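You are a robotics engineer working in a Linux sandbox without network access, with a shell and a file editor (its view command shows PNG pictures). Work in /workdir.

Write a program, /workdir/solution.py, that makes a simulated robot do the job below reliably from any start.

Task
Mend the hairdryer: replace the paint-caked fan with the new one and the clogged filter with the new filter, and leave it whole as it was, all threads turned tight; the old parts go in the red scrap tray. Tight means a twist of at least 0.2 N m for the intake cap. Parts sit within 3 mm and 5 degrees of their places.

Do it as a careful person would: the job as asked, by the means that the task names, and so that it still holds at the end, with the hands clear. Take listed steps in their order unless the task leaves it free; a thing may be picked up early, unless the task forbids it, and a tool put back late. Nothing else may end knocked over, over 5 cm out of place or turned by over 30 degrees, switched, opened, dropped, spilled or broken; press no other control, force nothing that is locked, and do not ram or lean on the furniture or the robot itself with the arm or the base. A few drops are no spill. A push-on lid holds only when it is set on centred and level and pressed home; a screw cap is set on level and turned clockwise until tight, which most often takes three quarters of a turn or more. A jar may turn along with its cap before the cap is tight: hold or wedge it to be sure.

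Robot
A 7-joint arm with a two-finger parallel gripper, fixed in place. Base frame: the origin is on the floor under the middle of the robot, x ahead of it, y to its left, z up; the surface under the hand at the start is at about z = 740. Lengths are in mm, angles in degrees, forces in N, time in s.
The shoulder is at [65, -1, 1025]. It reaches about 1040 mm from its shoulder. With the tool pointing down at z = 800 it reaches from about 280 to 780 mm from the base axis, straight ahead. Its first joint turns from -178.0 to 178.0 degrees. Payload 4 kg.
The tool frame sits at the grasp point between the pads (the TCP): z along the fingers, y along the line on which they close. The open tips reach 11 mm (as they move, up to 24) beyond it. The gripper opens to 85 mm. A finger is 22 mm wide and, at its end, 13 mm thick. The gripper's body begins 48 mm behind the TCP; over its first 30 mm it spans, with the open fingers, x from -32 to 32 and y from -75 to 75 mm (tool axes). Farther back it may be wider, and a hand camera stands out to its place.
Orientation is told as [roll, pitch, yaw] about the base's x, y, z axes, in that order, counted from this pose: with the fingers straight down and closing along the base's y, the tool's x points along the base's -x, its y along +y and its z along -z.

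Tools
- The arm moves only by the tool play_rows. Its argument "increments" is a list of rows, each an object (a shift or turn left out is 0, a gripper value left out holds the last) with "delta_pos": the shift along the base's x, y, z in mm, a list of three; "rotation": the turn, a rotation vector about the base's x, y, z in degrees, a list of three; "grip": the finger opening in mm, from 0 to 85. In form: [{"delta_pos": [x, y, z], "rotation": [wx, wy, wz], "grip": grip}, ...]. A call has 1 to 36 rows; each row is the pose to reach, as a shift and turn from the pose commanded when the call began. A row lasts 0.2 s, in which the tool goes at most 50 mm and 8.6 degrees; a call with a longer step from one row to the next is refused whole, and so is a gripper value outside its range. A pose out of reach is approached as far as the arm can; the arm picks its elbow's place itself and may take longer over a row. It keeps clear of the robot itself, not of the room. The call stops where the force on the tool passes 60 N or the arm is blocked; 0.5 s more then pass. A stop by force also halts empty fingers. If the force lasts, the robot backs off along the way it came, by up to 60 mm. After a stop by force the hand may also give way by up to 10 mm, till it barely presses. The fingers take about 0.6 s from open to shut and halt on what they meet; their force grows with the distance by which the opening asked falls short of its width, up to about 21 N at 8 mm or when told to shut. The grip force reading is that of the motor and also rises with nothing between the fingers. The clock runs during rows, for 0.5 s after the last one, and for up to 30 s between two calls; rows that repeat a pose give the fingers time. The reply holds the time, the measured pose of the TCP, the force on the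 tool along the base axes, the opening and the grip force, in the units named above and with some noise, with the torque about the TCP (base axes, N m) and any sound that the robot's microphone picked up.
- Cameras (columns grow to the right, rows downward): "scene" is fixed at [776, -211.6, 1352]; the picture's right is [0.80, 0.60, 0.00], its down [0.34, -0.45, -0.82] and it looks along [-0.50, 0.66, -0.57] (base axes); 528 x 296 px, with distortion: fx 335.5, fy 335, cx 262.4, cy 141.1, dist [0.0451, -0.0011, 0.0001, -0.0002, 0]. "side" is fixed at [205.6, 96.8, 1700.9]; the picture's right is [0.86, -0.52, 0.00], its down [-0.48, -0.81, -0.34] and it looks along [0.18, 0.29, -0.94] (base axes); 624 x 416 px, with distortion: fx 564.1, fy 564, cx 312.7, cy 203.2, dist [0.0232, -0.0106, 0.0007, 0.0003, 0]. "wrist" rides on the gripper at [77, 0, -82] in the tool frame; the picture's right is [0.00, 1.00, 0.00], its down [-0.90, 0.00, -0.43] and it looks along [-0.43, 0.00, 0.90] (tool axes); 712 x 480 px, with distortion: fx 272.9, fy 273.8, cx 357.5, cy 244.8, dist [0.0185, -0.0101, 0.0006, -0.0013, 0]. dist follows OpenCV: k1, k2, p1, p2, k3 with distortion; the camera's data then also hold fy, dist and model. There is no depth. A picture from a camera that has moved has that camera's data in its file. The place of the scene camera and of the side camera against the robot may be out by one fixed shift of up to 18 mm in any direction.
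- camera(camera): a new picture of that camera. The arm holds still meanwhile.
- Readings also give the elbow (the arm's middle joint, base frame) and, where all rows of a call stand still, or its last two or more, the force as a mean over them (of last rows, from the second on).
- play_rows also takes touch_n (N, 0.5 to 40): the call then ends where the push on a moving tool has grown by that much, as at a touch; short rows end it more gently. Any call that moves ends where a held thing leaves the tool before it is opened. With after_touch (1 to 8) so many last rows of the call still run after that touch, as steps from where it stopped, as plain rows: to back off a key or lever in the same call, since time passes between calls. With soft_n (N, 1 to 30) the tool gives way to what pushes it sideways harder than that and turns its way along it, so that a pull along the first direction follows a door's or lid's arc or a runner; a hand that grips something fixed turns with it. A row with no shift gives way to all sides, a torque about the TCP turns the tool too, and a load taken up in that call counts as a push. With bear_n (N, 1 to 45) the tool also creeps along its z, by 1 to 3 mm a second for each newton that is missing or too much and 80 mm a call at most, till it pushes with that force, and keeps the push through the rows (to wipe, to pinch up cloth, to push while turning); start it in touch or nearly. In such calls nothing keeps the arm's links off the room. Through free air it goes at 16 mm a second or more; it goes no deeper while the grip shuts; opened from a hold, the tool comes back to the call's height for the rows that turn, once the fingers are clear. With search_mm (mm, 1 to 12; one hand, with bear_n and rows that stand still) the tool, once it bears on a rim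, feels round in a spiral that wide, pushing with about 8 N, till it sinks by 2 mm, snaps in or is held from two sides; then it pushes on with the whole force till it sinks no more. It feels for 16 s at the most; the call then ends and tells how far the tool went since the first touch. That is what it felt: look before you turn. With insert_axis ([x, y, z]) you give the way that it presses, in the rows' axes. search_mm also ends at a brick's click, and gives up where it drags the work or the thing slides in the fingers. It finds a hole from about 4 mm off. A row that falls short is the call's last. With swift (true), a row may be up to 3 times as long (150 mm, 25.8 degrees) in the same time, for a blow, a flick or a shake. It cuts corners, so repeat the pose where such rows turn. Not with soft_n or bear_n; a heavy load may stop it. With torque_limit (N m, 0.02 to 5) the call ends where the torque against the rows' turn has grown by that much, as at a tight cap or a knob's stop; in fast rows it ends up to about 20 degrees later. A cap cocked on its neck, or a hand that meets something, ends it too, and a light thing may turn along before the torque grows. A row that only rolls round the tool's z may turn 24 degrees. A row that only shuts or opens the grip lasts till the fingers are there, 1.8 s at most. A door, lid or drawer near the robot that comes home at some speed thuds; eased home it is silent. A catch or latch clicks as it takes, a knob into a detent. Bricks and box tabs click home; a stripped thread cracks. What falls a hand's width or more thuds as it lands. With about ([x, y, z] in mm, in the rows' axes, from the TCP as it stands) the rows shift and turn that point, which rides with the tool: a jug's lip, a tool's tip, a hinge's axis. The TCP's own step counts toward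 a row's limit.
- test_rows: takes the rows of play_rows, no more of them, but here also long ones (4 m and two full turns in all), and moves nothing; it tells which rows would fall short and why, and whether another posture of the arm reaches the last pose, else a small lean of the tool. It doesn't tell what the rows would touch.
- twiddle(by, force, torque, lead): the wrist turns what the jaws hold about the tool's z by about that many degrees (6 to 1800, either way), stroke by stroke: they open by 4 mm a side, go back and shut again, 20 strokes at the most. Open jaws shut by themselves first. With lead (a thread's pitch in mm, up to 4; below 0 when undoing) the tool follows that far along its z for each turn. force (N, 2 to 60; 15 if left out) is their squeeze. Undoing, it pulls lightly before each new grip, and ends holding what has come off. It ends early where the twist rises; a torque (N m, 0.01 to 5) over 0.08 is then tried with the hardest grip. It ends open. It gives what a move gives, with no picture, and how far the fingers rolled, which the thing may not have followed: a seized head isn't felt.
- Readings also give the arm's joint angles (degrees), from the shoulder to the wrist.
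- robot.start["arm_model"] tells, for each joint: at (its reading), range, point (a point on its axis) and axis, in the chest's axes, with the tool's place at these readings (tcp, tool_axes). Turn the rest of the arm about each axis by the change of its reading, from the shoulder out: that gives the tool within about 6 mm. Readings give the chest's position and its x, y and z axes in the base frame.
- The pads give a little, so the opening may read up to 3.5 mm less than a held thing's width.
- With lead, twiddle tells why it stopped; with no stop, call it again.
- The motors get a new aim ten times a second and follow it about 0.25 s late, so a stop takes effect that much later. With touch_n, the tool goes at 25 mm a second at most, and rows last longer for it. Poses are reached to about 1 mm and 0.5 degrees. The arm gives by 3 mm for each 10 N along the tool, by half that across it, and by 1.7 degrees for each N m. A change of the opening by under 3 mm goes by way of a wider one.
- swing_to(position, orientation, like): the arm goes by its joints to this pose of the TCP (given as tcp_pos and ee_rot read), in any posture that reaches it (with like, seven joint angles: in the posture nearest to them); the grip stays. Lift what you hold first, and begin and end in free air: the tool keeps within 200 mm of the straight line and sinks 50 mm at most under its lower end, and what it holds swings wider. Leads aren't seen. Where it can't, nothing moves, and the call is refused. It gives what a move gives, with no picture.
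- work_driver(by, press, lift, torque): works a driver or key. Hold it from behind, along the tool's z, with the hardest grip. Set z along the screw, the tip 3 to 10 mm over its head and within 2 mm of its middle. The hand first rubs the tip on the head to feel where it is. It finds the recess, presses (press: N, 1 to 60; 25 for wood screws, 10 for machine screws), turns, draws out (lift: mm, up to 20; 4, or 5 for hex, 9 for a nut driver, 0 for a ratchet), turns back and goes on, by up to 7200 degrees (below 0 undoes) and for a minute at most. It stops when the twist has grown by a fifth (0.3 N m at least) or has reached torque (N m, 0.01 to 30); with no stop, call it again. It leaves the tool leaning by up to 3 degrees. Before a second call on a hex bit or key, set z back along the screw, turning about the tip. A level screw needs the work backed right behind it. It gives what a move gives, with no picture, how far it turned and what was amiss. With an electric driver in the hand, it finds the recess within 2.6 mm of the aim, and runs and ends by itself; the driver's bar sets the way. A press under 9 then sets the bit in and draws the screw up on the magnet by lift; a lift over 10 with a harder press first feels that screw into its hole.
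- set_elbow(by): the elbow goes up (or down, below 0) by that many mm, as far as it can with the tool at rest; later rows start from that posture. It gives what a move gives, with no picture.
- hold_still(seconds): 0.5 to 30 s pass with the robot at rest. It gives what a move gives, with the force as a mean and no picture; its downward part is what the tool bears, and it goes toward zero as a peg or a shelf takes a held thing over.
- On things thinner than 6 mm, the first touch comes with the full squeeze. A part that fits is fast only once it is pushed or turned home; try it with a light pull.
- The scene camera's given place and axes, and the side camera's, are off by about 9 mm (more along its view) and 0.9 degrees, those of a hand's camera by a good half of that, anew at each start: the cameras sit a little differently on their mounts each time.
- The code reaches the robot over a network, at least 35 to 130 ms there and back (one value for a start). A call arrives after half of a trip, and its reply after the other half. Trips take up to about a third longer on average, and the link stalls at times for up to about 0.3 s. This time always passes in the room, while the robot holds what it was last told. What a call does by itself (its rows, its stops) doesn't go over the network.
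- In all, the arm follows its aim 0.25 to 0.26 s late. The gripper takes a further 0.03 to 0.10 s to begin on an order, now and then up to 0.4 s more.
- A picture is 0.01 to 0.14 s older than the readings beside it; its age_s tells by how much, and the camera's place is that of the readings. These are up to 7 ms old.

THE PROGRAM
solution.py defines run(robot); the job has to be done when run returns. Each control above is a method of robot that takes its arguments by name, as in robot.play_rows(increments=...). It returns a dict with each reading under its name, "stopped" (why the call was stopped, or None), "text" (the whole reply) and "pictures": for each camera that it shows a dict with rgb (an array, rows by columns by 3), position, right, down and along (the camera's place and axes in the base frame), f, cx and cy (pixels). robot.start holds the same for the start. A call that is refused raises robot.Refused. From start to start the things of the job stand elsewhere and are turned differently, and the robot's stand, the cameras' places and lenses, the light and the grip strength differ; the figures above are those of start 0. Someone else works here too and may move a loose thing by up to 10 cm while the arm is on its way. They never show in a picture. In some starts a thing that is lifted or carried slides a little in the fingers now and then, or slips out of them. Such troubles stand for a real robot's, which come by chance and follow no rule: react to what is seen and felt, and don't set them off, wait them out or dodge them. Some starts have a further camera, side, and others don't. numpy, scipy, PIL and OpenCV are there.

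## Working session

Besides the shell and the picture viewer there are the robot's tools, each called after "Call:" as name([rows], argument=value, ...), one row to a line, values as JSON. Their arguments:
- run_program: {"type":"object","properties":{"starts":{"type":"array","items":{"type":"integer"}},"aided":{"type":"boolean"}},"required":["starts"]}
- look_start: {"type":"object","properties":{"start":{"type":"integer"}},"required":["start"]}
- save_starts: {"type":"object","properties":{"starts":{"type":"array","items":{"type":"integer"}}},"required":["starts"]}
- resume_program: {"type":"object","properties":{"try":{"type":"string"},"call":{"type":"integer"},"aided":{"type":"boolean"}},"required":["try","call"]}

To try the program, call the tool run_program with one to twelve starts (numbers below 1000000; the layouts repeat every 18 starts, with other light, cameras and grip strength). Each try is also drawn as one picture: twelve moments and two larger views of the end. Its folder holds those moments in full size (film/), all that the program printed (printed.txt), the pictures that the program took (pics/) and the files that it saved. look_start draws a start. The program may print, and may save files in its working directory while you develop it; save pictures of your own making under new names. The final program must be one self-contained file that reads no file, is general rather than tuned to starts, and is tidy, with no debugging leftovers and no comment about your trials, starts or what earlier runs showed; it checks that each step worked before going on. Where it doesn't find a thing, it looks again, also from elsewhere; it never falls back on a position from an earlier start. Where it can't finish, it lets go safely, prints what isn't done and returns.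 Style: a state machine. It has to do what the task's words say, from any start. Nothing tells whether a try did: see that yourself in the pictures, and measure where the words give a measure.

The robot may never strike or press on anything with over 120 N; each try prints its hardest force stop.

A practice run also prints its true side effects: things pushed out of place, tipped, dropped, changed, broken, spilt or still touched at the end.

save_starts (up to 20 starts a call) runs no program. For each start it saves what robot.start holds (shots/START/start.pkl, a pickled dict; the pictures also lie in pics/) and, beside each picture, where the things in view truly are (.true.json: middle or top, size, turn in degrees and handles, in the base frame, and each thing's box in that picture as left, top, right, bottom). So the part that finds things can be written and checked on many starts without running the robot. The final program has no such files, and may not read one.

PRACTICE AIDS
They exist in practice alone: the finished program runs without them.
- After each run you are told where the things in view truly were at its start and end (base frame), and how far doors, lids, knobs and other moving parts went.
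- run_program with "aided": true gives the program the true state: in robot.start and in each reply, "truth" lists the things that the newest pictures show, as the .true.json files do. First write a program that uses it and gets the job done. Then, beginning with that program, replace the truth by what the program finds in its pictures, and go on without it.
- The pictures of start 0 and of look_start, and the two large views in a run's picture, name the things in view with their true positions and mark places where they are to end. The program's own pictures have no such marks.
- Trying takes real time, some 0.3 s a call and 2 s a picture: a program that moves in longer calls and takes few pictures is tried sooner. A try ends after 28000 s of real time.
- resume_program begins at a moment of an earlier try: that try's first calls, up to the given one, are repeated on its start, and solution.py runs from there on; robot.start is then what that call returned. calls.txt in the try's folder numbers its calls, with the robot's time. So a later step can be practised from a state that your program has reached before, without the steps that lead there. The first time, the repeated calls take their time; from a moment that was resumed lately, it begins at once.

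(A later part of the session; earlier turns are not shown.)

```bash
cd /workdir && cat src/d_calib.py src/e_fit.py src/f_things.py
```

```text
# ---------------------------------------------------------------- the hand camera's mount

def match_features(views):
    """Spots seen in two views, as (view, x, y) twice per row."""
    sift = cv2.SIFT_create(nfeatures=2500, contrastThreshold=0.012, enable_precise_upscale=True)
    found = [sift.detectAndCompute(cv2.cvtColor(v.rgb, cv2.COLOR_RGB2GRAY), None) for v in views]
    rows = []
    for (i, (spots_i, looks_i)), (j, (spots_j, looks_j)) in itertools.combinations(enumerate(found), 2):
        if min(len(spots_i), len(spots_j)) >= 2:
            rows += [(i, *spots_i[a.queryIdx].pt, j, *spots_j[a.trainIdx].pt)
                     for a, b in cv2.BFMatcher().knnMatch(looks_i, looks_j, k=2) if a.distance < 0.75 * b.distance]
    rows = np.unique(np.reshape(rows, (-1, 6)), axis=0)
    return rows[np.linalg.norm(rows[:, 1:3] - rows[:, 4:6], axis=1) > 3]


class Sightings:
    """Pixels in several views, each belonging to a numbered spot in the room."""

    def __init__(self, views, seen, spot):
        self.views, self.view, self.spot = views, seen[:, 0].astype(int), spot
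        self.rays = np.ones((len(seen), 3))
        for i in np.unique(self.view):
            self.rays[self.view == i, :2] = views[i].slopes(seen[self.view == i, 1:])
        self.rays /= np.linalg.norm(self.rays, axis=1, keepdims=True)

    def cross(self, correction):
        """Where each spot's rays come nearest, and by how many pixels each ray misses that place."""
        eyes = [v.given @ correction for v in self.views]
        origins = np.array([e.pos for e in eyes])[self.view]
        rays = np.einsum("nij,nj->ni", np.array([e.axes for e in eyes])[self.view], self.rays)
        across = np.eye(3) - rays[:, :, None] * rays[:, None, :]
        left = np.tile(1e-9 * np.eye(3), (self.spot.max() + 1, 1, 1))
        right = np.zeros((len(left), 3, 1))
        np.add.at(left, self.spot, across)
        np.add.at(right, self.spot, across @ origins[:, :, None])
        points = np.linalg.solve(left, right)[..., 0]
        reach = points[self.spot] - origins
        depth = np.sum(reach * rays, axis=1, keepdims=True)
        misses = np.linalg.norm(reach - depth * rays, axis=1) * self.views[0].focal[0] / np.maximum(depth[:, 0], 60)
        return points, np.where(depth[:, 0] > 60, misses, 50.0)

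    def adjust(self, change, scale):
        expected = np.array([10.0, 10.0, 10.0, 1.0, 1.0, 1.0])

        def residuals(x):
            return np.concatenate([self.cross(ORIGIN.nudged(x))[1], 0.3 * scale * x / expected])
        return least_squares(residuals, change, loss="cauchy", f_scale=scale, x_scale=expected, max_nfev=40).x


def calibrate(views):
    """The mount's correction that makes the views agree, and the spots in the room that they share."""
    matches = match_features(views)
    if len(matches) < 80:
        raise Trouble("the pictures have too little in common")
    pairs = Sightings(views, matches.reshape(-1, 3), np.arange(2 * len(matches)) // 2)
    change = pairs.adjust(pairs.adjust(np.zeros(6), 3.0), 0.8)
    matches = matches[pairs.cross(ORIGIN.nudged(change))[1][::2] < 0.8]
    if len(matches) < 80:
        raise Trouble("too few spots agree between the pictures")
    seen, ends = np.unique(matches.reshape(-1, 3), axis=0, return_inverse=True)
    links = coo_matrix((np.ones(len(matches)), tuple(ends.reshape(-1, 2).T)), shape=(len(seen),) * 2)
    tracks = Sightings(views, seen, connected_components(links, directed=False)[1])
    correction = ORIGIN.nudged(tracks.adjust(tracks.adjust(change, 0.8), 0.35))
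    points, misses = tracks.cross(correction)
    return correction, points[np.bincount(tracks.spot, misses > 0.6) == 0]


# ---------------------------------------------------------------- fitting shapes to edges

def circle(radius, height, count=48):
    angles = np.linspace(0, 2 * np.pi, count, endpoint=False)
    return np.column_stack([radius * np.cos(angles), radius * np.sin(angles), np.full(count, float(height))])


def drum(radius, low, high, top_radius=None):
    return np.vstack([circle(radius, low), circle(top_radius or radius, high)])


def box(xs, ys, zs):
    return np.array(list(itertools.product(xs, ys, zs)), float)


class Outline:
    """The convex outline of some corners in a picture."""

    def __init__(self, pixels):
        order = cv2.convexHull(pixels.astype(np.float32), returnPoints=False)[:, 0]
        self.order = np.append(order, order[0])
        self.corners = pixels[self.order]
        sides = np.diff(self.corners, axis=0)
        self.lengths = np.maximum(np.linalg.norm(sides, axis=1), 1e-6)
        self.normals = sides[:, ::-1] * [1, -1] / self.lengths[:, None]

    def covers(self, pixels, margin):
        offsets = np.sum(self.corners[:-1] * self.normals, axis=1)
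        return np.all(pixels @ self.normals.T < offsets + margin, axis=1)

    def spread(self, points, spacing):
        """Evenly spaced places between the corners' points, and the outward direction at each."""
        ends = np.concatenate([[0], np.cumsum(self.lengths)])
        places = np.arange(spacing / 2, ends[-1], spacing)
        side = np.searchsorted(ends, places) - 1
        share = ((places - ends[side]) / self.lengths[side])[:, None]
        return points[self.order[side]] * (1 - share) + points[self.order[side + 1]] * share, self.normals[side]


@dataclass(frozen=True)
class Layer:
    """Convex solids whose common outline shows as an edge. The cue is the colour step from outside
    to inside, or None for any step. A marking lies on a face that looks up (1) or down (-1)."""
    solids: list
    cue: tuple = None
    marking: int = 0
    shows: bool = True


def visible_edges(layers, frame, view, spacing):
    """Points of the shape on edges that the view shows, their normals and their cues. Earlier layers hide later ones."""
    eye = frame.local(view.frame.pos)
    hiding, found = [], [(np.zeros((0, 3)), np.zeros((0, 2)), np.zeros((0, 3)))]
    for layer in layers:
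        if layer.marking and layer.marking * (eye[2] - layer.solids[0][0, 2]) < 0.3 * norm(eye):
            continue
        outlines = [Outline(view.project(frame.points(solid))) for solid in layer.solids]
        for solid, outline in zip(layer.solids if layer.shows else (), outlines):
            points, normals = outline.spread(solid, spacing)
            pixels = view.project(frame.points(points))
            free = view.shows(pixels)
            for other in hiding + [o for o in outlines if o is not outline] + view.blind:
                free &= ~other.covers(pixels + normals, 1.0)
            found.append((points[free], normals[free], np.tile(layer.cue or (0, 0, 0), (free.sum(), 1))))
        if not layer.marking:
            hiding += outlines
    return [np.vstack(column) for column in zip(*found)]


def nearest_edges(view, pixels, normals, cues, reach):
    """How far along each normal the picture has a fitting edge, and how clear that is, from 0 to 1."""
    steps = np.arange(-np.ceil(2 * reach) - 3, np.ceil(2 * reach) + 4) / 2
    colours = sample(view.smooth, pixels[:, None] + steps[None, :, None] * normals[:, None])
    changes = colours[:, :-4] - colours[:, 4:]
    strength = np.where(cues.any(axis=1)[:, None], np.einsum("nsc,nc->ns", changes, cues),
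                        np.linalg.norm(changes, axis=2) / np.sqrt(3))
    strength /= 0.09 * colours.mean(axis=(1, 2))[:, None] + 4
    before, here, after = strength[:, :-2], strength[:, 1:-1], strength[:, 2:]
    offsets = steps[3:-3] + 0.25 * (before - after) / np.minimum(before - 2 * here + after, -1e-6)
    peaks = np.where((here >= before) & (here > after), np.maximum(here, 0), 0)
    best = np.argmax(np.sqrt(peaks) * np.exp(-(steps[3:-3] / reach) ** 2), axis=1)
    rows = np.arange(len(best))
    return np.clip(offsets[rows, best], -reach - 1, reach + 1), np.minimum(peaks[rows, best], 1.0) ** 2


@dataclass(frozen=True)
class Fit:
    frame: Frame
    score: float        # the share of the shape's edges that the pictures show
    count: int          # how many places on its edges were in sight
    change: np.ndarray

    @property
    def evidence(self):
        """For choosing between poses that show different amounts of edge."""
        return self.count * (self.score - 0.35)


def refine(shape, views, guess, leeway, axes, change, reaches, spacing):
    """Moves a shape, in a few rounds of shrinking reach, till its edges lie on the pictures' edges."""
    axes = guess.axes if axes is None else axes

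    def moved(by):
        return Frame(guess.pos + axes @ by[:3], turn(axes @ by[3:]) @ guess.axes)

    for reach_mm in reaches:
        prior = np.diag(1 / (np.square(leeway) + 0.5 * change ** 2))
        frame, probes = moved(change), [moved(change + 0.01 * step) for step in np.eye(6)]
        left, right, hits = prior.copy(), -prior @ change, np.zeros(0)
        for view in views:
            depth = view.frame.local(frame.pos)[2]
            points, normals, cues = visible_edges(shape if depth > 50 else [], frame, view, spacing)
            if len(points) == 0:
                continue
            reach = max(1.8, reach_mm * view.focal[0] / depth)
            pixels = view.project(frame.points(points))
            offsets, clear = nearest_edges(view, pixels, normals, cues, reach)
            slopes = 100 * np.sum((view.project([p.points(points) for p in probes]) - pixels) * normals, axis=2)
            weights = np.sqrt(1.5 * spacing / len(points)) * clear / (1 + (offsets / (0.3 * reach)) ** 2)
            left += slopes * weights @ slopes.T
            right += slopes @ (weights * offsets)
            hits = np.append(hits, clear * np.exp(-offsets ** 2))
        change = change + np.linalg.solve(left, right)
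    return Fit(moved(change), hits.sum() / max(len(hits), 100 / spacing), len(hits), change)


def fit_shape(shape, views, guesses, leeway, tries=1, reach=4.0, axes=None):
    """The pose near one of the guesses that fits the views best. The leeway tells how far a guess may be
    off, along and about the axes (its own, if none are given); each guess is tried from several places spread
    over it. Close-set markings can be mistaken for each other, so a shape with them is also tried from its outline."""
    starts = leeway * (2 * ((np.arange(tries)[:, None] * np.sqrt([2, 3, 5, 7, 11, 13]) + 0.5) % 1) - 1)
    outline = [layer for layer in shape if not layer.marking]
    rough = []
    for guess, start, variant in itertools.product(guesses, starts, [shape, outline][:1 + (len(shape) - len(outline) > 1)]):
        change = refine(variant, views, guess, leeway, axes, start, (reach, reach, reach / 2), 5.0).change
        rough.append((refine(shape, views, guess, leeway, axes, change, (1.2, 0.8), 5.0), guess))
    rough.sort(key=lambda pair: -pair[0].score)
    return max((refine(shape, views, guess, leeway, axes, fit.change, (2.0, 1.5, 1.0, 0.8, 0.8), 2.5)
                for fit, guess in rough[:2]), key=lambda fit: fit.score)


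# ---------------------------------------------------------------- the things and their measures

TABLE = 740.0
BOARD_THICKNESS = 6.0
DRYER_HEIGHT = 154.2            # from the board to the middle of the cap, with the dryer in its holder
THREAD_PITCH = 3.0
CAP_TORQUE = 0.32
RELEASE = 10.0                  # how much wider than a part the fingers open to let it go
MOST_LEAN = 48.0                # of the tool, from pointing straight down
CAMERA_PLACE = (77, 0, -82)     # in the tool's frame
SURE, SURE_AT_FIRST_SIGHT, SURE_IN_HAND = 0.42, 0.48, 0.54     # the least scores of fits that are believed

# Shifts and turns against the measured seat, tried in this order while a part catches.
SEATING_TRIES = [(0, 0, 0), (0, 0, 0), (1.2, 0, 0), (-1.2, 0, 0), (0, 1.2, 15), (0, -1.2, -15), (0, 0, 30)]

YELLOW, PURPLE, RED = (0.5, 0.5, -1.0), (0.3, -1.0, 0.7), (1.0, -0.5, -0.5)
LIGHT, DARK, BLACK_ON_PURPLE = (0.33, 0.33, 0.33), (-0.33, -0.33, -0.33), (-0.45, 0.4, -0.75)
PALE, COOL = (-0.6, 0.0, 1.3), (-1.0, 0.0, 0.6)


def fan_shape(cue):
    blade = box((6, 19), (-6.7, 6.7), (-0.55, 0.55)) @ turn(36 * X).T - 6.8 * UP
    return [Layer([drum(7, -12, 13)] + [blade @ turn(UP * angle).T for angle in range(0, 360, 60)], cue)]


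def handle_solid():
    section = circle(1, 0, 16)[:, [2, 0, 1]]
    section = np.sign(section) * np.abs(section) ** 0.6 * [0, 11.8, 18.1] - 52.3 * UP
    return np.vstack([section + 20 * X, section + 80 * X])


def hand_solids(opening):
    """Fingers, knuckles and palm, in the tool's frame."""
    tip, solids = finger_reach(opening), [box((-30, 30), (-36, 36), (-52, -70))]
    for side in (-1, 1):
        pad = side * opening / 2
        solids += [np.vstack([box((-11, 11), (pad, pad + 8 * side), (tip - 1,)),
                              box((-11, 11), (pad, pad + 17 * side), (tip - 14, tip - 40))]),
                   np.vstack([box((-14, 14), (pad + 2 * side, pad + 32 * side), (tip - 42,)),
                              box((-14, 14), (12 * side, 75 * side), (-60,))])]
    return solids


def finger_reach(opening):
    return 24 - 13 * (np.clip(opening, 0, 85) / 85) ** 2.2


def hand_balls(opening):
    """Balls (x, y, z, radius) that enclose the hand, its camera and the wrist."""
    tip, pad = finger_reach(opening), opening / 2
    balls = [(0, 0, -80, 36), (84, 0, -96, 25), (-42, 0, -120, 20)] + [(0, 0, z, 44) for z in range(-300, -100, 45)]
    for side in (-1, 1):
        balls += [(x, side * (pad + 6.5), tip - back, 7.5) for x in (-4.5, 4.5) for back in (6.5, 18, 30)]
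        balls += [(0, side * (47 + 0.17 * opening), z, 15) for z in (-48, -72)]
        balls += [(0, side * (pad + 14), tip - 48, 17), (58, side * 28, -150, 28)]
    return np.array(balls, float)


def block(xs, ys, zs, spacing=6.0):
    """Points that fill a box."""
    return box(*(np.linspace(low, high, int(np.ceil((high - low) / spacing)) + 1) for low, high in (xs, ys, zs)))


def post(radius, low, high):
    """Points that fill a drum."""
    return np.vstack([circle(r, z, int(r) + 3) for r in np.arange(radius, 0, -7) for z in np.linspace(low, high, int((high - low) / 6) + 2)])


CAP_SHAPE = ([Layer([circle(radius, 24.7)], None, 1) for radius in (25.15, 21.25, 17.9, 13.7, 10.4, 6.25)]
             + [Layer([drum(28.8, -24.1, 24.7)], DARK)])
FILTER_SHAPE = [Layer([circle(21.45, 18.8)], DARK, 1), Layer([drum(24, 13.7, 18.8)]),
                Layer([drum(22.9, -15.45, 13.7)]), Layer([drum(24.15, -17.9, -15.45)])]
CLOGGED_SHAPE = [Layer([drum(24, -17.9, 18.8)])]
TRAY_SHAPE = [Layer([box((-55, 55), (-80, 80), (2, 22))], RED)]
TRAY_BULK = np.vstack([block(xs, ys, (0, 22)) for side in (-1, 1)
                       for xs, ys in ((sorted((50 * side, 55 * side)), (-80, 80)), ((-55, 55), sorted((75 * side, 80 * side))))])

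# The dryer's frame lies in the middle of its screwed-on cap, with x along the handle.
BODY_SHAPE = [Layer([drum(20.8, -14.1, -13.6)], LIGHT), Layer([drum(24.5, -24.3, -16.7)], BLACK_ON_PURPLE),
              Layer([np.vstack([drum(28.9, -67, -24.3), circle(25.5, -82.5)]), handle_solid()], PURPLE)]
BODY_BOXES = [((-54, 108), (-51, 51), (-155, -138)), ((-42, 42), (-42, 42), (-138, -105)),
              ((35, 75), (-32, 32), (-138, -38)), ((20, 142), (-24, 36), (-80, -28))]
BODY_BULK = np.vstack([post(30, -105, -14)] + [block(*sides) for sides in BODY_BOXES])


@dataclass(frozen=True)
class Kind:
    """What the parts of one sort share. Heights count along the part's axis from its frame."""
    radius: float
    foot: float
    top: float
    width: float        # where the fingers close on it when it stands
    hold: float         # height of that place
    depth: float        # how far beyond the TCP that place lies
    girth: float        # where the fingers close on it when it has fallen over
    waist: float        # height of that place
    lying: float        # its tilt when it lies on its side
    seat: float         # height of its frame in the dryer's when it is fitted
    slack: float        # how far over its seat it may seem to be when it is fitted
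    entry: float        # how far over its seat it first can meet the dryer
    thread: float = 0   # how far over its seat its thread may hold it up
    spin_step: int = 15

    @property
    def spin_leeway(self):
        return 30 if self is FAN else 0.01


CAP = Kind(radius=29, foot=24.3, top=24.7, width=58, hold=4, depth=0, girth=58, waist=0, lying=90,
           seat=0, slack=1.6, entry=47, thread=8)
FILTER = Kind(radius=24, foot=18.5, top=18.8, width=48, hold=5, depth=6, girth=47, waist=0, lying=90,
              seat=2.4, slack=1.7, entry=17)
FAN = Kind(radius=20, foot=12, top=13, width=14, hold=7.5, depth=17.5, girth=38, waist=-6.8, lying=127,
           seat=2.3, slack=2.6, entry=13, spin_step=60)     # its shaft has six sides


@dataclass(eq=False)
class Part:
    name: str
    kind: Kind
    shape: list
    colour: tuple           # how it stands out from the bench, as weights of the logarithms of red, green and blue
    scrap: bool = False
    pose: Frame = None      # where it was last seen; None while it is held or lost
    fitted: bool = False

    @property
    def solids(self):
        return [solid for layer in self.shape if not layer.marking for solid in layer.solids]

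    @property
    def bulk(self):
        return self.pose.points(post(self.kind.radius, -self.kind.foot, self.kind.top))

    def lowest(self, pose):
        return pose.points(np.vstack(self.solids))[:, 2].min()

    def stances(self, place):
        """The ways in which it can rest on a surface at this place; the first is upright."""
        turns = [np.eye(3), turn(180 * Y)] + [turn(UP * way) @ turn(Y * self.kind.lying) for way in range(0, 360, 36)]
        return [Frame(place - UP * self.lowest(Frame(np.zeros(3), axes)), axes) for axes in turns]


def fallen(pose):
    return angle_between(pose.z, UP) > 35


def raised(shape, height):
    return [Layer([solid + UP * height for solid in layer.solids], layer.cue, layer.marking) for layer in shape]
```

```bash
cd /workdir && cat src/g_find.py src/h_bench.py
```

```text
# ---------------------------------------------------------------- searching pictures

class Plan:
    """A level square seen from above, onto which pictures are laid."""

    def __init__(self, middle, half, cell):
        steps = np.arange(-half, half + cell, cell)
        self.cell = cell
        self.points = np.stack([*np.meshgrid(steps, steps), np.zeros((len(steps),) * 2)], axis=-1) + middle

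    def lay(self, views, measure):
        """The mean of a measure of colour over the views, and how many of them show each cell."""
        total, count = 0.0, 0.0
        for view in views:
            pixels = view.project(self.points).astype(np.float32)
            free = np.ones(view.rgb.shape[:2], np.float32)
            for outline in view.blind:
                cv2.fillConvexPoly(free, np.round(outline.corners).astype(np.int32), 0.0)
            shown = cv2.remap(free, pixels, None, cv2.INTER_NEAREST) * (view.frame.local(self.points)[..., 2] > 50)
            total = total + shown * cv2.remap(measure(view.smooth + 8).astype(np.float32), pixels, None, cv2.INTER_LINEAR)
            count = count + shown
        return total / np.maximum(count, 1), count

    def around(self, values, inner, outer):
        """The mean over a ring round each cell."""
        reach = int(outer / self.cell) + 1
        distance = np.hypot(*np.mgrid[-reach:reach + 1, -reach:reach + 1]) * self.cell
        ring = ((distance >= inner) & (distance <= outer)).astype(np.float32)
        return cv2.filter2D(values.astype(np.float32), -1, ring / ring.sum(), borderType=cv2.BORDER_CONSTANT)

    def peaks(self, values, least, count, apart):
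        values, found = values.copy(), []
        while len(found) < count and values.max() > least:
            found.append(self.points.reshape(-1, 3)[values.argmax()])
            values[np.linalg.norm(self.points - found[-1], axis=-1) < apart] = least
        return found


def is_green(rgb):
    return (rgb[..., 1] > 1.17 * rgb[..., 0]) & (rgb[..., 1] > 1.06 * rgb[..., 2])


def is_red(rgb):
    return rgb[..., 0] > 1.7 * np.maximum(rgb[..., 1], rgb[..., 2])


def is_purple(rgb):
    return (rgb[..., 2] > 1.4 * rgb[..., 1]) & (rgb[..., 0] > 1.1 * rgb[..., 1])


def is_wood(rgb):
    warmth = rgb[..., 0] / rgb[..., 2]
    return (warmth > 1.17) & (warmth < 2.0) & (rgb[..., 1] < rgb[..., 0]) & (rgb[..., 1] > rgb[..., 2])


def find_holder(views):
    """The green holder with the purple dryer over it, roughly; None if the views don't show it."""
    low, high = Plan(UP * (TABLE + 25), 1000, 8), Plan(UP * (TABLE + 105), 1000, 8)
    green = low.around(low.lay(views, is_green)[0], 0, 80)
    purple = high.around(high.lay(views, is_purple)[0], 0, 90)
    found = low.peaks(green * (purple > 0.02), 0.08, 1, 100)
    return found[0] if found else None


def spots(views, colour, middle, half, radius, count):
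    """Places at the middle's height where a patch of about this radius stands out in this colour."""
    plan = Plan(middle, half, 2.5)
    values, seen = plan.lay(views, lambda rgb: np.log(rgb) @ np.float32(colour))
    weights = seen / len(views)
    inner, outer = (plan.around(weights, *ring) for ring in ((0, 0.85 * radius), (1.3 * radius, 1.9 * radius)))
    contrast = (plan.around(values * weights, 0, 0.85 * radius) / np.maximum(inner, 1e-3)
                - plan.around(values * weights, 1.3 * radius, 1.9 * radius) / np.maximum(outer, 1e-3))
    return plan.peaks(contrast * np.sqrt(np.maximum(inner, 0)) * (outer > 0.1), 0.04, count, 1.5 * radius)


def find_dryer(views, holder):
    """The closed dryer's frame, from the rings of its cap and then from its handle."""
    top = UP * (TABLE + BOARD_THICKNESS + DRYER_HEIGHT + CAP.top)
    guesses = [Frame.standing(spot - UP * CAP.top) for spot in spots(views, DARK, holder * [1, 1, 0] + top, 130, CAP.radius, 2)]
    cap = fit_shape(CAP_SHAPE, views, guesses, [4, 4, 3, 2, 2, 0.01], tries=8, reach=5) if guesses else None
    if cap is None or cap.score < 0.48:
        raise Trouble("the dryer's cap was not found")
    purple = [sum(np.mean(is_purple(sample(view.smooth, view.project(cap.frame.spun(spin).points(
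        block((35, 75), (-8, 8), (-50, -38))))))) for view in views) for spin in range(0, 360, 5)]
    guess = cap.frame.spun(5 * int(np.argmax(purple)))
    return fit_shape(CAP_SHAPE + BODY_SHAPE, views, [guess], [1, 1, 1, 1, 1, 8], reach=2).frame


def find_tray(views, middle, floor):
    """The red tray's frame, at its underside and with y along its length; None if it isn't seen."""
    plan = Plan(np.array([*middle[:2], floor + 15]), 480, 3)
    red = cv2.morphologyEx(np.uint8(plan.lay(views, is_red)[0] > 0.45), cv2.MORPH_CLOSE, np.ones((5, 5), np.uint8))
    count, labels, stats, _ = cv2.connectedComponentsWithStats(red)
    fits = []
    for label in 1 + np.flatnonzero(stats[1:, cv2.CC_STAT_AREA] * plan.cell ** 2 > 4000):
        centre, _, angle = cv2.minAreaRect(np.float32(plan.points[labels == label][:, :2]))
        guesses = [Frame.standing([*centre, floor], UP, angle + quarter) for quarter in (0, 90)]
        fits.append(fit_shape(TRAY_SHAPE, views, guesses, [20, 20, 0.5, 0.1, 0.1, 10], reach=14))
    best = max(fits, key=lambda fit: fit.score, default=None)
    return best.frame if best and best.score > 0.35 else None


def find_wall(points, dryer):
    """The corners of a sloping or upright panel beside the work, from spots that stand high; None if there is none."""
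    distance = np.linalg.norm((points - dryer.pos)[:, :2], axis=1)
    points = points[(points[:, 2] > TABLE + 35) & (points[:, 2] < TABLE + 400) & (distance > 150) & (distance < 550)]
    if len(points) < 20:
        return None
    triples = points[np.random.default_rng(0).integers(len(points), size=(400, 3))]
    normals = np.cross(triples[:, 1] - triples[:, 0], triples[:, 2] - triples[:, 0])
    lengths = np.linalg.norm(normals, axis=1, keepdims=True)
    near = np.abs(np.einsum("tpi,ti->tp", points - triples[:, :1], normals)) < 3 * lengths
    near &= np.abs(normals[:, 2:]) < 0.9 * lengths
    points = points[near[near.sum(axis=1).argmax()]]
    if len(points) < 20:
        return None
    middle = points.mean(axis=0)
    normal = np.linalg.svd(points - middle, full_matrices=False)[2][2]
    across = unit(np.cross(normal, UP))
    slope = unit(UP - normal * normal[2])
    frame = Frame(middle, np.column_stack([across, slope, np.cross(across, slope)]))
    local = frame.local(points)
    sides = ((local[:, 0].min() - 35, local[:, 0].max() + 35), ((TABLE - middle[2]) / slope[2], local[:, 1].max() + 130))
    return frame.points(block(*sides, (0, 0), 8.0))


# ---------------------------------------------------------------- the hand's camera

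class HandCamera:
    def __init__(self, robot, arm):
        self.robot, self.arm = robot, arm
        self.mount = arm.tool.inverse() @ View(robot.start["pictures"]["wrist"]).given
        self.correction = ORIGIN

    def look(self):
        view = View(self.robot.camera(camera="wrist")["pictures"]["wrist"])
        view.reading, view.opening = self.arm.tool.shifted(-self.arm.bias), self.arm.opening
        return self.place(view)

    def place(self, view):
        view.frame, view.tool = view.given @ self.correction, view.given @ self.mount.inverse()
        view.blind = []
        view.blind = view.behind(view.tool.points(solid) for solid in hand_solids(view.opening)).blind
        return view

    def calibrate(self, views):
        """Finds how the camera really sits, and ties the arm's readings to it. Returns spots in the room."""
        self.correction, points = calibrate(views)
        system = np.vstack([np.hstack([view.reading.axes, np.eye(3, 2)]) for view in views])
        found = np.linalg.lstsq(system, np.concatenate([v.given.pos - v.reading.pos for v in views]), rcond=None)[0]
        axes = Rotation.from_matrix([view.reading.axes.T @ view.given.axes for view in views]).mean().as_matrix()
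        self.mount = Frame(found[:3], axes)
        self.arm.shift_frame(np.append(found[3:], 0))
        for view in views:
            self.place(view)
        return points


# ---------------------------------------------------------------- what is known of the bench

class Bench:
    def __init__(self, views, points, holder):
        self.dryer = find_dryer(views, holder)
        self.floor = self.dryer.pos[2] - DRYER_HEIGHT
        self.wall = find_wall(points, self.dryer)
        self.shaft_spin = 0.0
        self.dryer_views = []
        self.cap = Part("intake cap", CAP, CAP_SHAPE, DARK)
        self.new_filter = Part("new filter", FILTER, FILTER_SHAPE, PALE)
        self.old_filter = Part("clogged filter", FILTER, CLOGGED_SHAPE, COOL, scrap=True)
        self.new_fan = Part("new fan", FAN, fan_shape(YELLOW), YELLOW)
        self.old_fan = Part("paint-caked fan", FAN, fan_shape(DARK), DARK, scrap=True)
        self.parts = [self.cap, self.new_filter, self.old_filter, self.new_fan, self.old_fan]   # outermost first
        for part in (self.cap, self.old_filter, self.old_fan):
            part.pose = self.seat(part)

        past = [self.past_dryer(view) for view in views]
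        self.tray = find_tray(past, self.dryer.pos, self.floor)
        if self.tray is None:
            raise Trouble("the scrap tray was not found")
        self.board = Plan(np.array([*self.dryer.pos[:2], self.floor]), 400, 4)
        wood = cv2.medianBlur(np.uint8(self.board.lay(past, is_wood)[0] > 0.5), 5)
        self.free_radius = cv2.distanceTransform(wood, cv2.DIST_L2, 5) * self.board.cell
        for part in (self.new_fan, self.new_filter):
            if not self.find_standing(part, views[-3:]):
                self.find_standing(part, views[:-3])

    # -- where things are

    def seat(self, part):
        return self.dryer.along(part.kind.seat).spun(self.shaft_spin)

    def height_over_seat(self, part, pose):
        return self.seat(part).local(pose.pos)[2]

    def on_dryer(self, part):
        if part.pose is None:
            return False
        x, y, z = self.dryer.local(part.pose.pos)
        return np.hypot(x, y) < 25 and z > -20

    def outermost(self):
        return next(filter(self.on_dryer, self.parts), None)

    def seated(self, part):
        if part.pose is None:
            return False
        x, y, z = self.seat(part).local(part.pose.pos)
        return np.hypot(x, y) < 2.5 and abs(z) < part.kind.slack and angle_between(part.pose.z, self.dryer.z) < 4

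    def in_tray(self, part):
        if part.pose is None:
            return False
        x, y, z = np.abs(self.tray.local(part.pose.pos))
        return x < 42 and y < 67 and z < 34

    def done(self, part):
        return self.in_tray(part) if part.scrap else part.fitted

    def taken(self, place, but):
        """Tells whether another part is known to be at this place."""
        return any(part is not but and part.pose is not None and norm(part.pose.pos - place) < part.kind.radius
                   for part in self.parts)

    def obstacles(self, but):
        points = [self.dryer.points(BODY_BULK), self.tray.points(TRAY_BULK)]
        points += [part.bulk for part in self.parts if part is not but and part.pose is not None]
        points += [] if self.wall is None else [self.wall]
        return cKDTree(np.vstack(points))

    def free_spots(self, part):
        """Places on the board where the part can stand, each with a cost."""
        places, free = self.board.points[::4, ::4].reshape(-1, 3), self.free_radius[::4, ::4].ravel()
        places, free = places[free > part.kind.radius], free[free > part.kind.radius]
        gaps = self.obstacles(part).query(places + UP * part.kind.foot)[0] - part.kind.radius
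        costs = (0.6 * np.maximum(50 - gaps, 0) + 0.5 * np.maximum(part.kind.radius + 18 - free, 0)
                 + 0.03 * np.linalg.norm(places[:, :2], axis=1) + 0.02 * np.linalg.norm(places - self.dryer.pos, axis=1))
        return [(places[i], costs[i]) for i in np.argsort(costs) if gaps[i] > 8][:16]

    def tray_spots(self, part):
        """Places in the tray where the part can stand, each with a cost. The ends come first, to leave room for another."""
        places = self.tray.points(box(range(-20, 21, 10), range(-50, 51, 10), [4]))
        gaps = self.obstacles(part).query(places + UP * (part.kind.foot - 6))[0] - part.kind.radius
        costs = 0.5 * np.maximum(14 - gaps, 0) + 0.7 * np.maximum(30 - np.abs(self.tray.local(places)[:, 1]), 0)
        return [(places[i], costs[i]) for i in np.argsort(costs) if gaps[i] > 3][:20]

    # -- keeping that up to date from pictures; each method tells whether it saw its thing

    def past_dryer(self, view):
        """The view without what the dryer, its holder and the panel behind them cover."""
        solids = [self.dryer.points(box(*sides)) for sides in BODY_BOXES] + [self.dryer.points(drum(30, -105, 25))]
        if self.wall is not None:
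            solids.append(self.wall[self.wall[:, 2] > TABLE + 45])
        return view.behind(solids)

    def believe(self, part, fit, least=SURE):
        sure = fit is not None and fit.score >= least and not self.taken(fit.frame.pos, part)
        if sure:
            part.pose = fit.frame
        return sure

    def follow(self, part, views, leeway=(4, 4, 3, 8, 8)):
        """Fits a loose part near where it was."""
        views = [self.past_dryer(view) for view in views]
        return self.believe(part, fit_shape(part.shape, views, [part.pose], [*leeway, part.kind.spin_leeway], tries=6, reach=5))

    def likely_places(self, part, views):
        """Places on the bench where the views show a patch of the part's size and colour."""
        middle = np.array([*self.dryer.pos[:2], self.floor + part.kind.foot])
        found = spots([self.past_dryer(view) for view in views], part.colour, middle, 560, part.kind.radius, 8)
        return [spot - UP * part.kind.foot for spot in found if not self.taken(spot, part)]

    def find_standing(self, part, views):
        """Looks all over the bench for a loose part that stands upright."""
        past = [self.past_dryer(view) for view in views]
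        leeway = [6, 6, 1.5, 10, 10, part.kind.spin_leeway]
        fits = [fit_shape(part.shape, past, part.stances(place)[:1], leeway, tries=6, reach=6)
                for place in self.likely_places(part, views)]
        return self.believe(part, max(fits, key=lambda fit: fit.score, default=None), SURE_AT_FIRST_SIGHT)

    def best_stance(self, part, views, place, tries):
        """The best fit of a loose part at this place, however it lies."""
        views = [self.past_dryer(view) for view in views]
        fits = [fit_shape(part.shape, views, [stance], [5, 5, 5, 12, 12, part.kind.spin_leeway], tries, reach=7)
                for stance in part.stances(place)]
        return max(fits, key=lambda fit: fit.evidence)

    def find_on_dryer(self, part, views):
        """Fits a part on the dryer: on its seat, caught above it, or askew."""
        if any(other is not part and self.on_dryer(other) for other in self.parts[:self.parts.index(part)]):
            return False
        spin = part.kind.spin_leeway
        best = fit_shape(part.shape, views, [self.seat(part)], [1.5, 1.5, 3, 1.5, 1.5, spin], tries=8, reach=3)
        if best.score < 0.66:
            higher = [self.seat(part).along(height) for height in np.arange(5, part.kind.entry + 2, 6)]
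            fit = fit_shape(part.shape, views, higher, [5, 5, 3, 18, 18, spin], tries=10, reach=5)
            best = fit if fit.score > best.score + 0.08 else best
        if best.score >= SURE_AT_FIRST_SIGHT:
            part.pose = best.frame
        return best.score >= SURE_AT_FIRST_SIGHT

    def follow_tray(self, view):
        views = [self.past_dryer(view)]
        fit = fit_shape(TRAY_SHAPE, views, [self.tray], [5, 5, 0.3, 0.1, 0.1, 3], reach=6)
        found = fit.frame if fit.score > 0.4 and fit.count > 60 else find_tray(views, self.dryer.pos, self.floor)
        self.tray = found or self.tray
        return found is not None

    def dryer_shape(self):
        """The dryer as it is now, with its outermost part."""
        part = self.outermost()
        if part is None:
            return BODY_SHAPE
        if part in (self.cap, self.new_filter) and self.seated(part):
            return raised(part.shape, part.kind.seat) + BODY_SHAPE
        pose = self.dryer.inverse() @ part.pose
        return [Layer([pose.points(solid * 1.1) for solid in part.solids], shows=False)] + BODY_SHAPE

    def follow_dryer(self, view):
        """Measures the dryer anew, in this view and the last ones since it was touched."""
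        shape, close = self.dryer_shape(), [2, 2, 0.3, 0.3, 0.3, 1.5]
        fit = fit_shape(shape, [view], [self.dryer], close, tries=3, reach=3)
        for spread, tries in ((0, 12), (108, 1)):
            if fit.score < 0.5:
                steps = np.arange(-spread, spread + 1, 12)
                guesses = [self.dryer.shifted(shift) for shift in box(steps, steps, [0])]
                fit = fit_shape(shape, [view], guesses, [8, 8, 1, 1, 1, 10], tries, reach=8)
        if fit.score < 0.5 or fit.count < 80:
            return False
        if norm(fit.frame.pos - self.dryer.pos) > 2:
            self.dryer_views = []
        self.dryer_views = self.dryer_views[-2:] + [view]
        found = fit_shape(shape, self.dryer_views, [fit.frame], close, reach=1.5).frame
        for part in list(filter(self.on_dryer, self.parts)):
            part.pose = found @ self.dryer.inverse() @ part.pose
        self.dryer = found
        return True


# ---------------------------------------------------------------- choosing the hand's poses

@dataclass(frozen=True)
class Option:
    tool: Frame
    opening: float
    cost: float
    width: float = 0.0      # of what the fingers are to close on


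def rated(arm, bench, part, options):
    """Those options that the arm can reach with room round the hand, on the way down too, and their whole costs."""
    obstacles, now = bench.obstacles(part), arm.wrist_turn(arm.aim)
    for option in options:
        tool = option.tool
        spare, wrist = arm.spare_reach(tool.shifted(UP * 45)), arm.wrist_turn(tool)
        if (angle_between(tool.z, -UP) > MOST_LEAN + 3 or spare < 6 or abs(wrist) > arm.WRIST_TURN
                or arm.wrist_bend(tool) > arm.WRIST_BEND):
            continue
        balls = hand_balls(option.opening)
        centres = tool.points(balls[:, :3])
        way_down = centres + UP * np.arange(0, 121, 30)[:, None, None]
        gap = np.min(obstacles.query(way_down, distance_upper_bound=70)[0] - balls[:, 3])
        over_floor = np.min(centres[:, 2] - balls[:, 3]) - bench.floor
        if gap > 0 and over_floor > -7:
            yield option, (option.cost + 0.08 * max(20 - gap, 0) ** 2 + max(5 - over_floor, 0) + 0.5 * max(20 - spare, 0)
                           + 0.02 * abs(wrist - now) + 0.1 * max(abs(wrist) - 130, 0))


def close_looks(arm, place, side):
    """Poses whose camera looks down at the place slantwise, from about this side."""
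    for height, aside in itertools.product((120, 170, 230), (0, 25, -25)):
        axes = turn(UP * (side + aside)) @ TOOL_DOWN
        tool = Frame(place + UP * height + axes[:, 0] * (0.6 * (height - CAMERA_PLACE[2]) - CAMERA_PLACE[0]), axes)
        yield Option(arm.within_reach(tool.shifted(UP * 45), place).shifted(-UP * 45), 85, 0.1 * (height + abs(aside)))


def grasps(part, leans):
    """Ways to close the fingers across a standing part, with the tool leaning about the line on which they close."""
    kind = part.kind
    for spin, lean, (margin, cost) in itertools.product(range(0, 360, 15), leans, ((22, 0), (12, 5))):
        depth = kind.depth + 11 * np.sin(np.radians(abs(lean)))
        tool = Frame(part.pose.along(kind.hold).pos, part.pose.spun(spin).axes @ turn(Y * lean) @ TOOL_DOWN).along(-depth)
        looks_along_axis = angle_between(tool.points(CAMERA_PLACE) - part.pose.pos, part.pose.z) < 24
        yield Option(tool, kind.width + margin, cost + 0.5 * abs(lean) + 8 * looks_along_axis, kind.width)


def righting_grasps(part):
    """Ways to close the fingers across a fallen part, with the tool leaning as far as it can towards the part's top."""
    kind = part.kind
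    ways = range(0, 360, 15) if angle_between(part.pose.z, -UP) < 15 else [heading(part.pose.z)]
    for way, lean, flip, (margin, cost) in itertools.product(ways, np.linspace(MOST_LEAN, -MOST_LEAN / 2, 10), (0, 180),
                                                             ((22, 0), (12, 5))):
        axes = turn(UP * way) @ turn(Y * lean) @ turn(UP * flip) @ TOOL_DOWN
        tool = Frame(part.pose.along(kind.waist).pos, axes).along(9 - finger_reach(kind.girth))
        yield Option(tool, kind.girth + margin, cost + MOST_LEAN - lean + 0.05 * flip, kind.girth)


def slant(held):
    """How far a held part's axis is turned from the tool's, about the line on which the fingers close."""
    return float(np.degrees(np.arctan2(held.z[0], -held.z[2])))


def placings(part, held, opening, places):
    """Ways to set the held part down at one of the places: upright, or as nearly so as the tool's lean allows."""
    for lean in {np.clip(slant(held), -most, most) for most in (MOST_LEAN, 35, 15)}:
        tilt = slant(held) - lean
        as_if_upright = Frame(held.pos, turn(Y * tilt) @ held.axes).inverse()
        for (place, cost), spin in itertools.product(places, range(0, 360, 20)):
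            tool = Frame.standing(place, UP, spin) @ as_if_upright
            yield Option(tool.shifted(UP * (place[2] - part.lowest(tool @ held))), opening, cost + 2 * abs(tilt))
```

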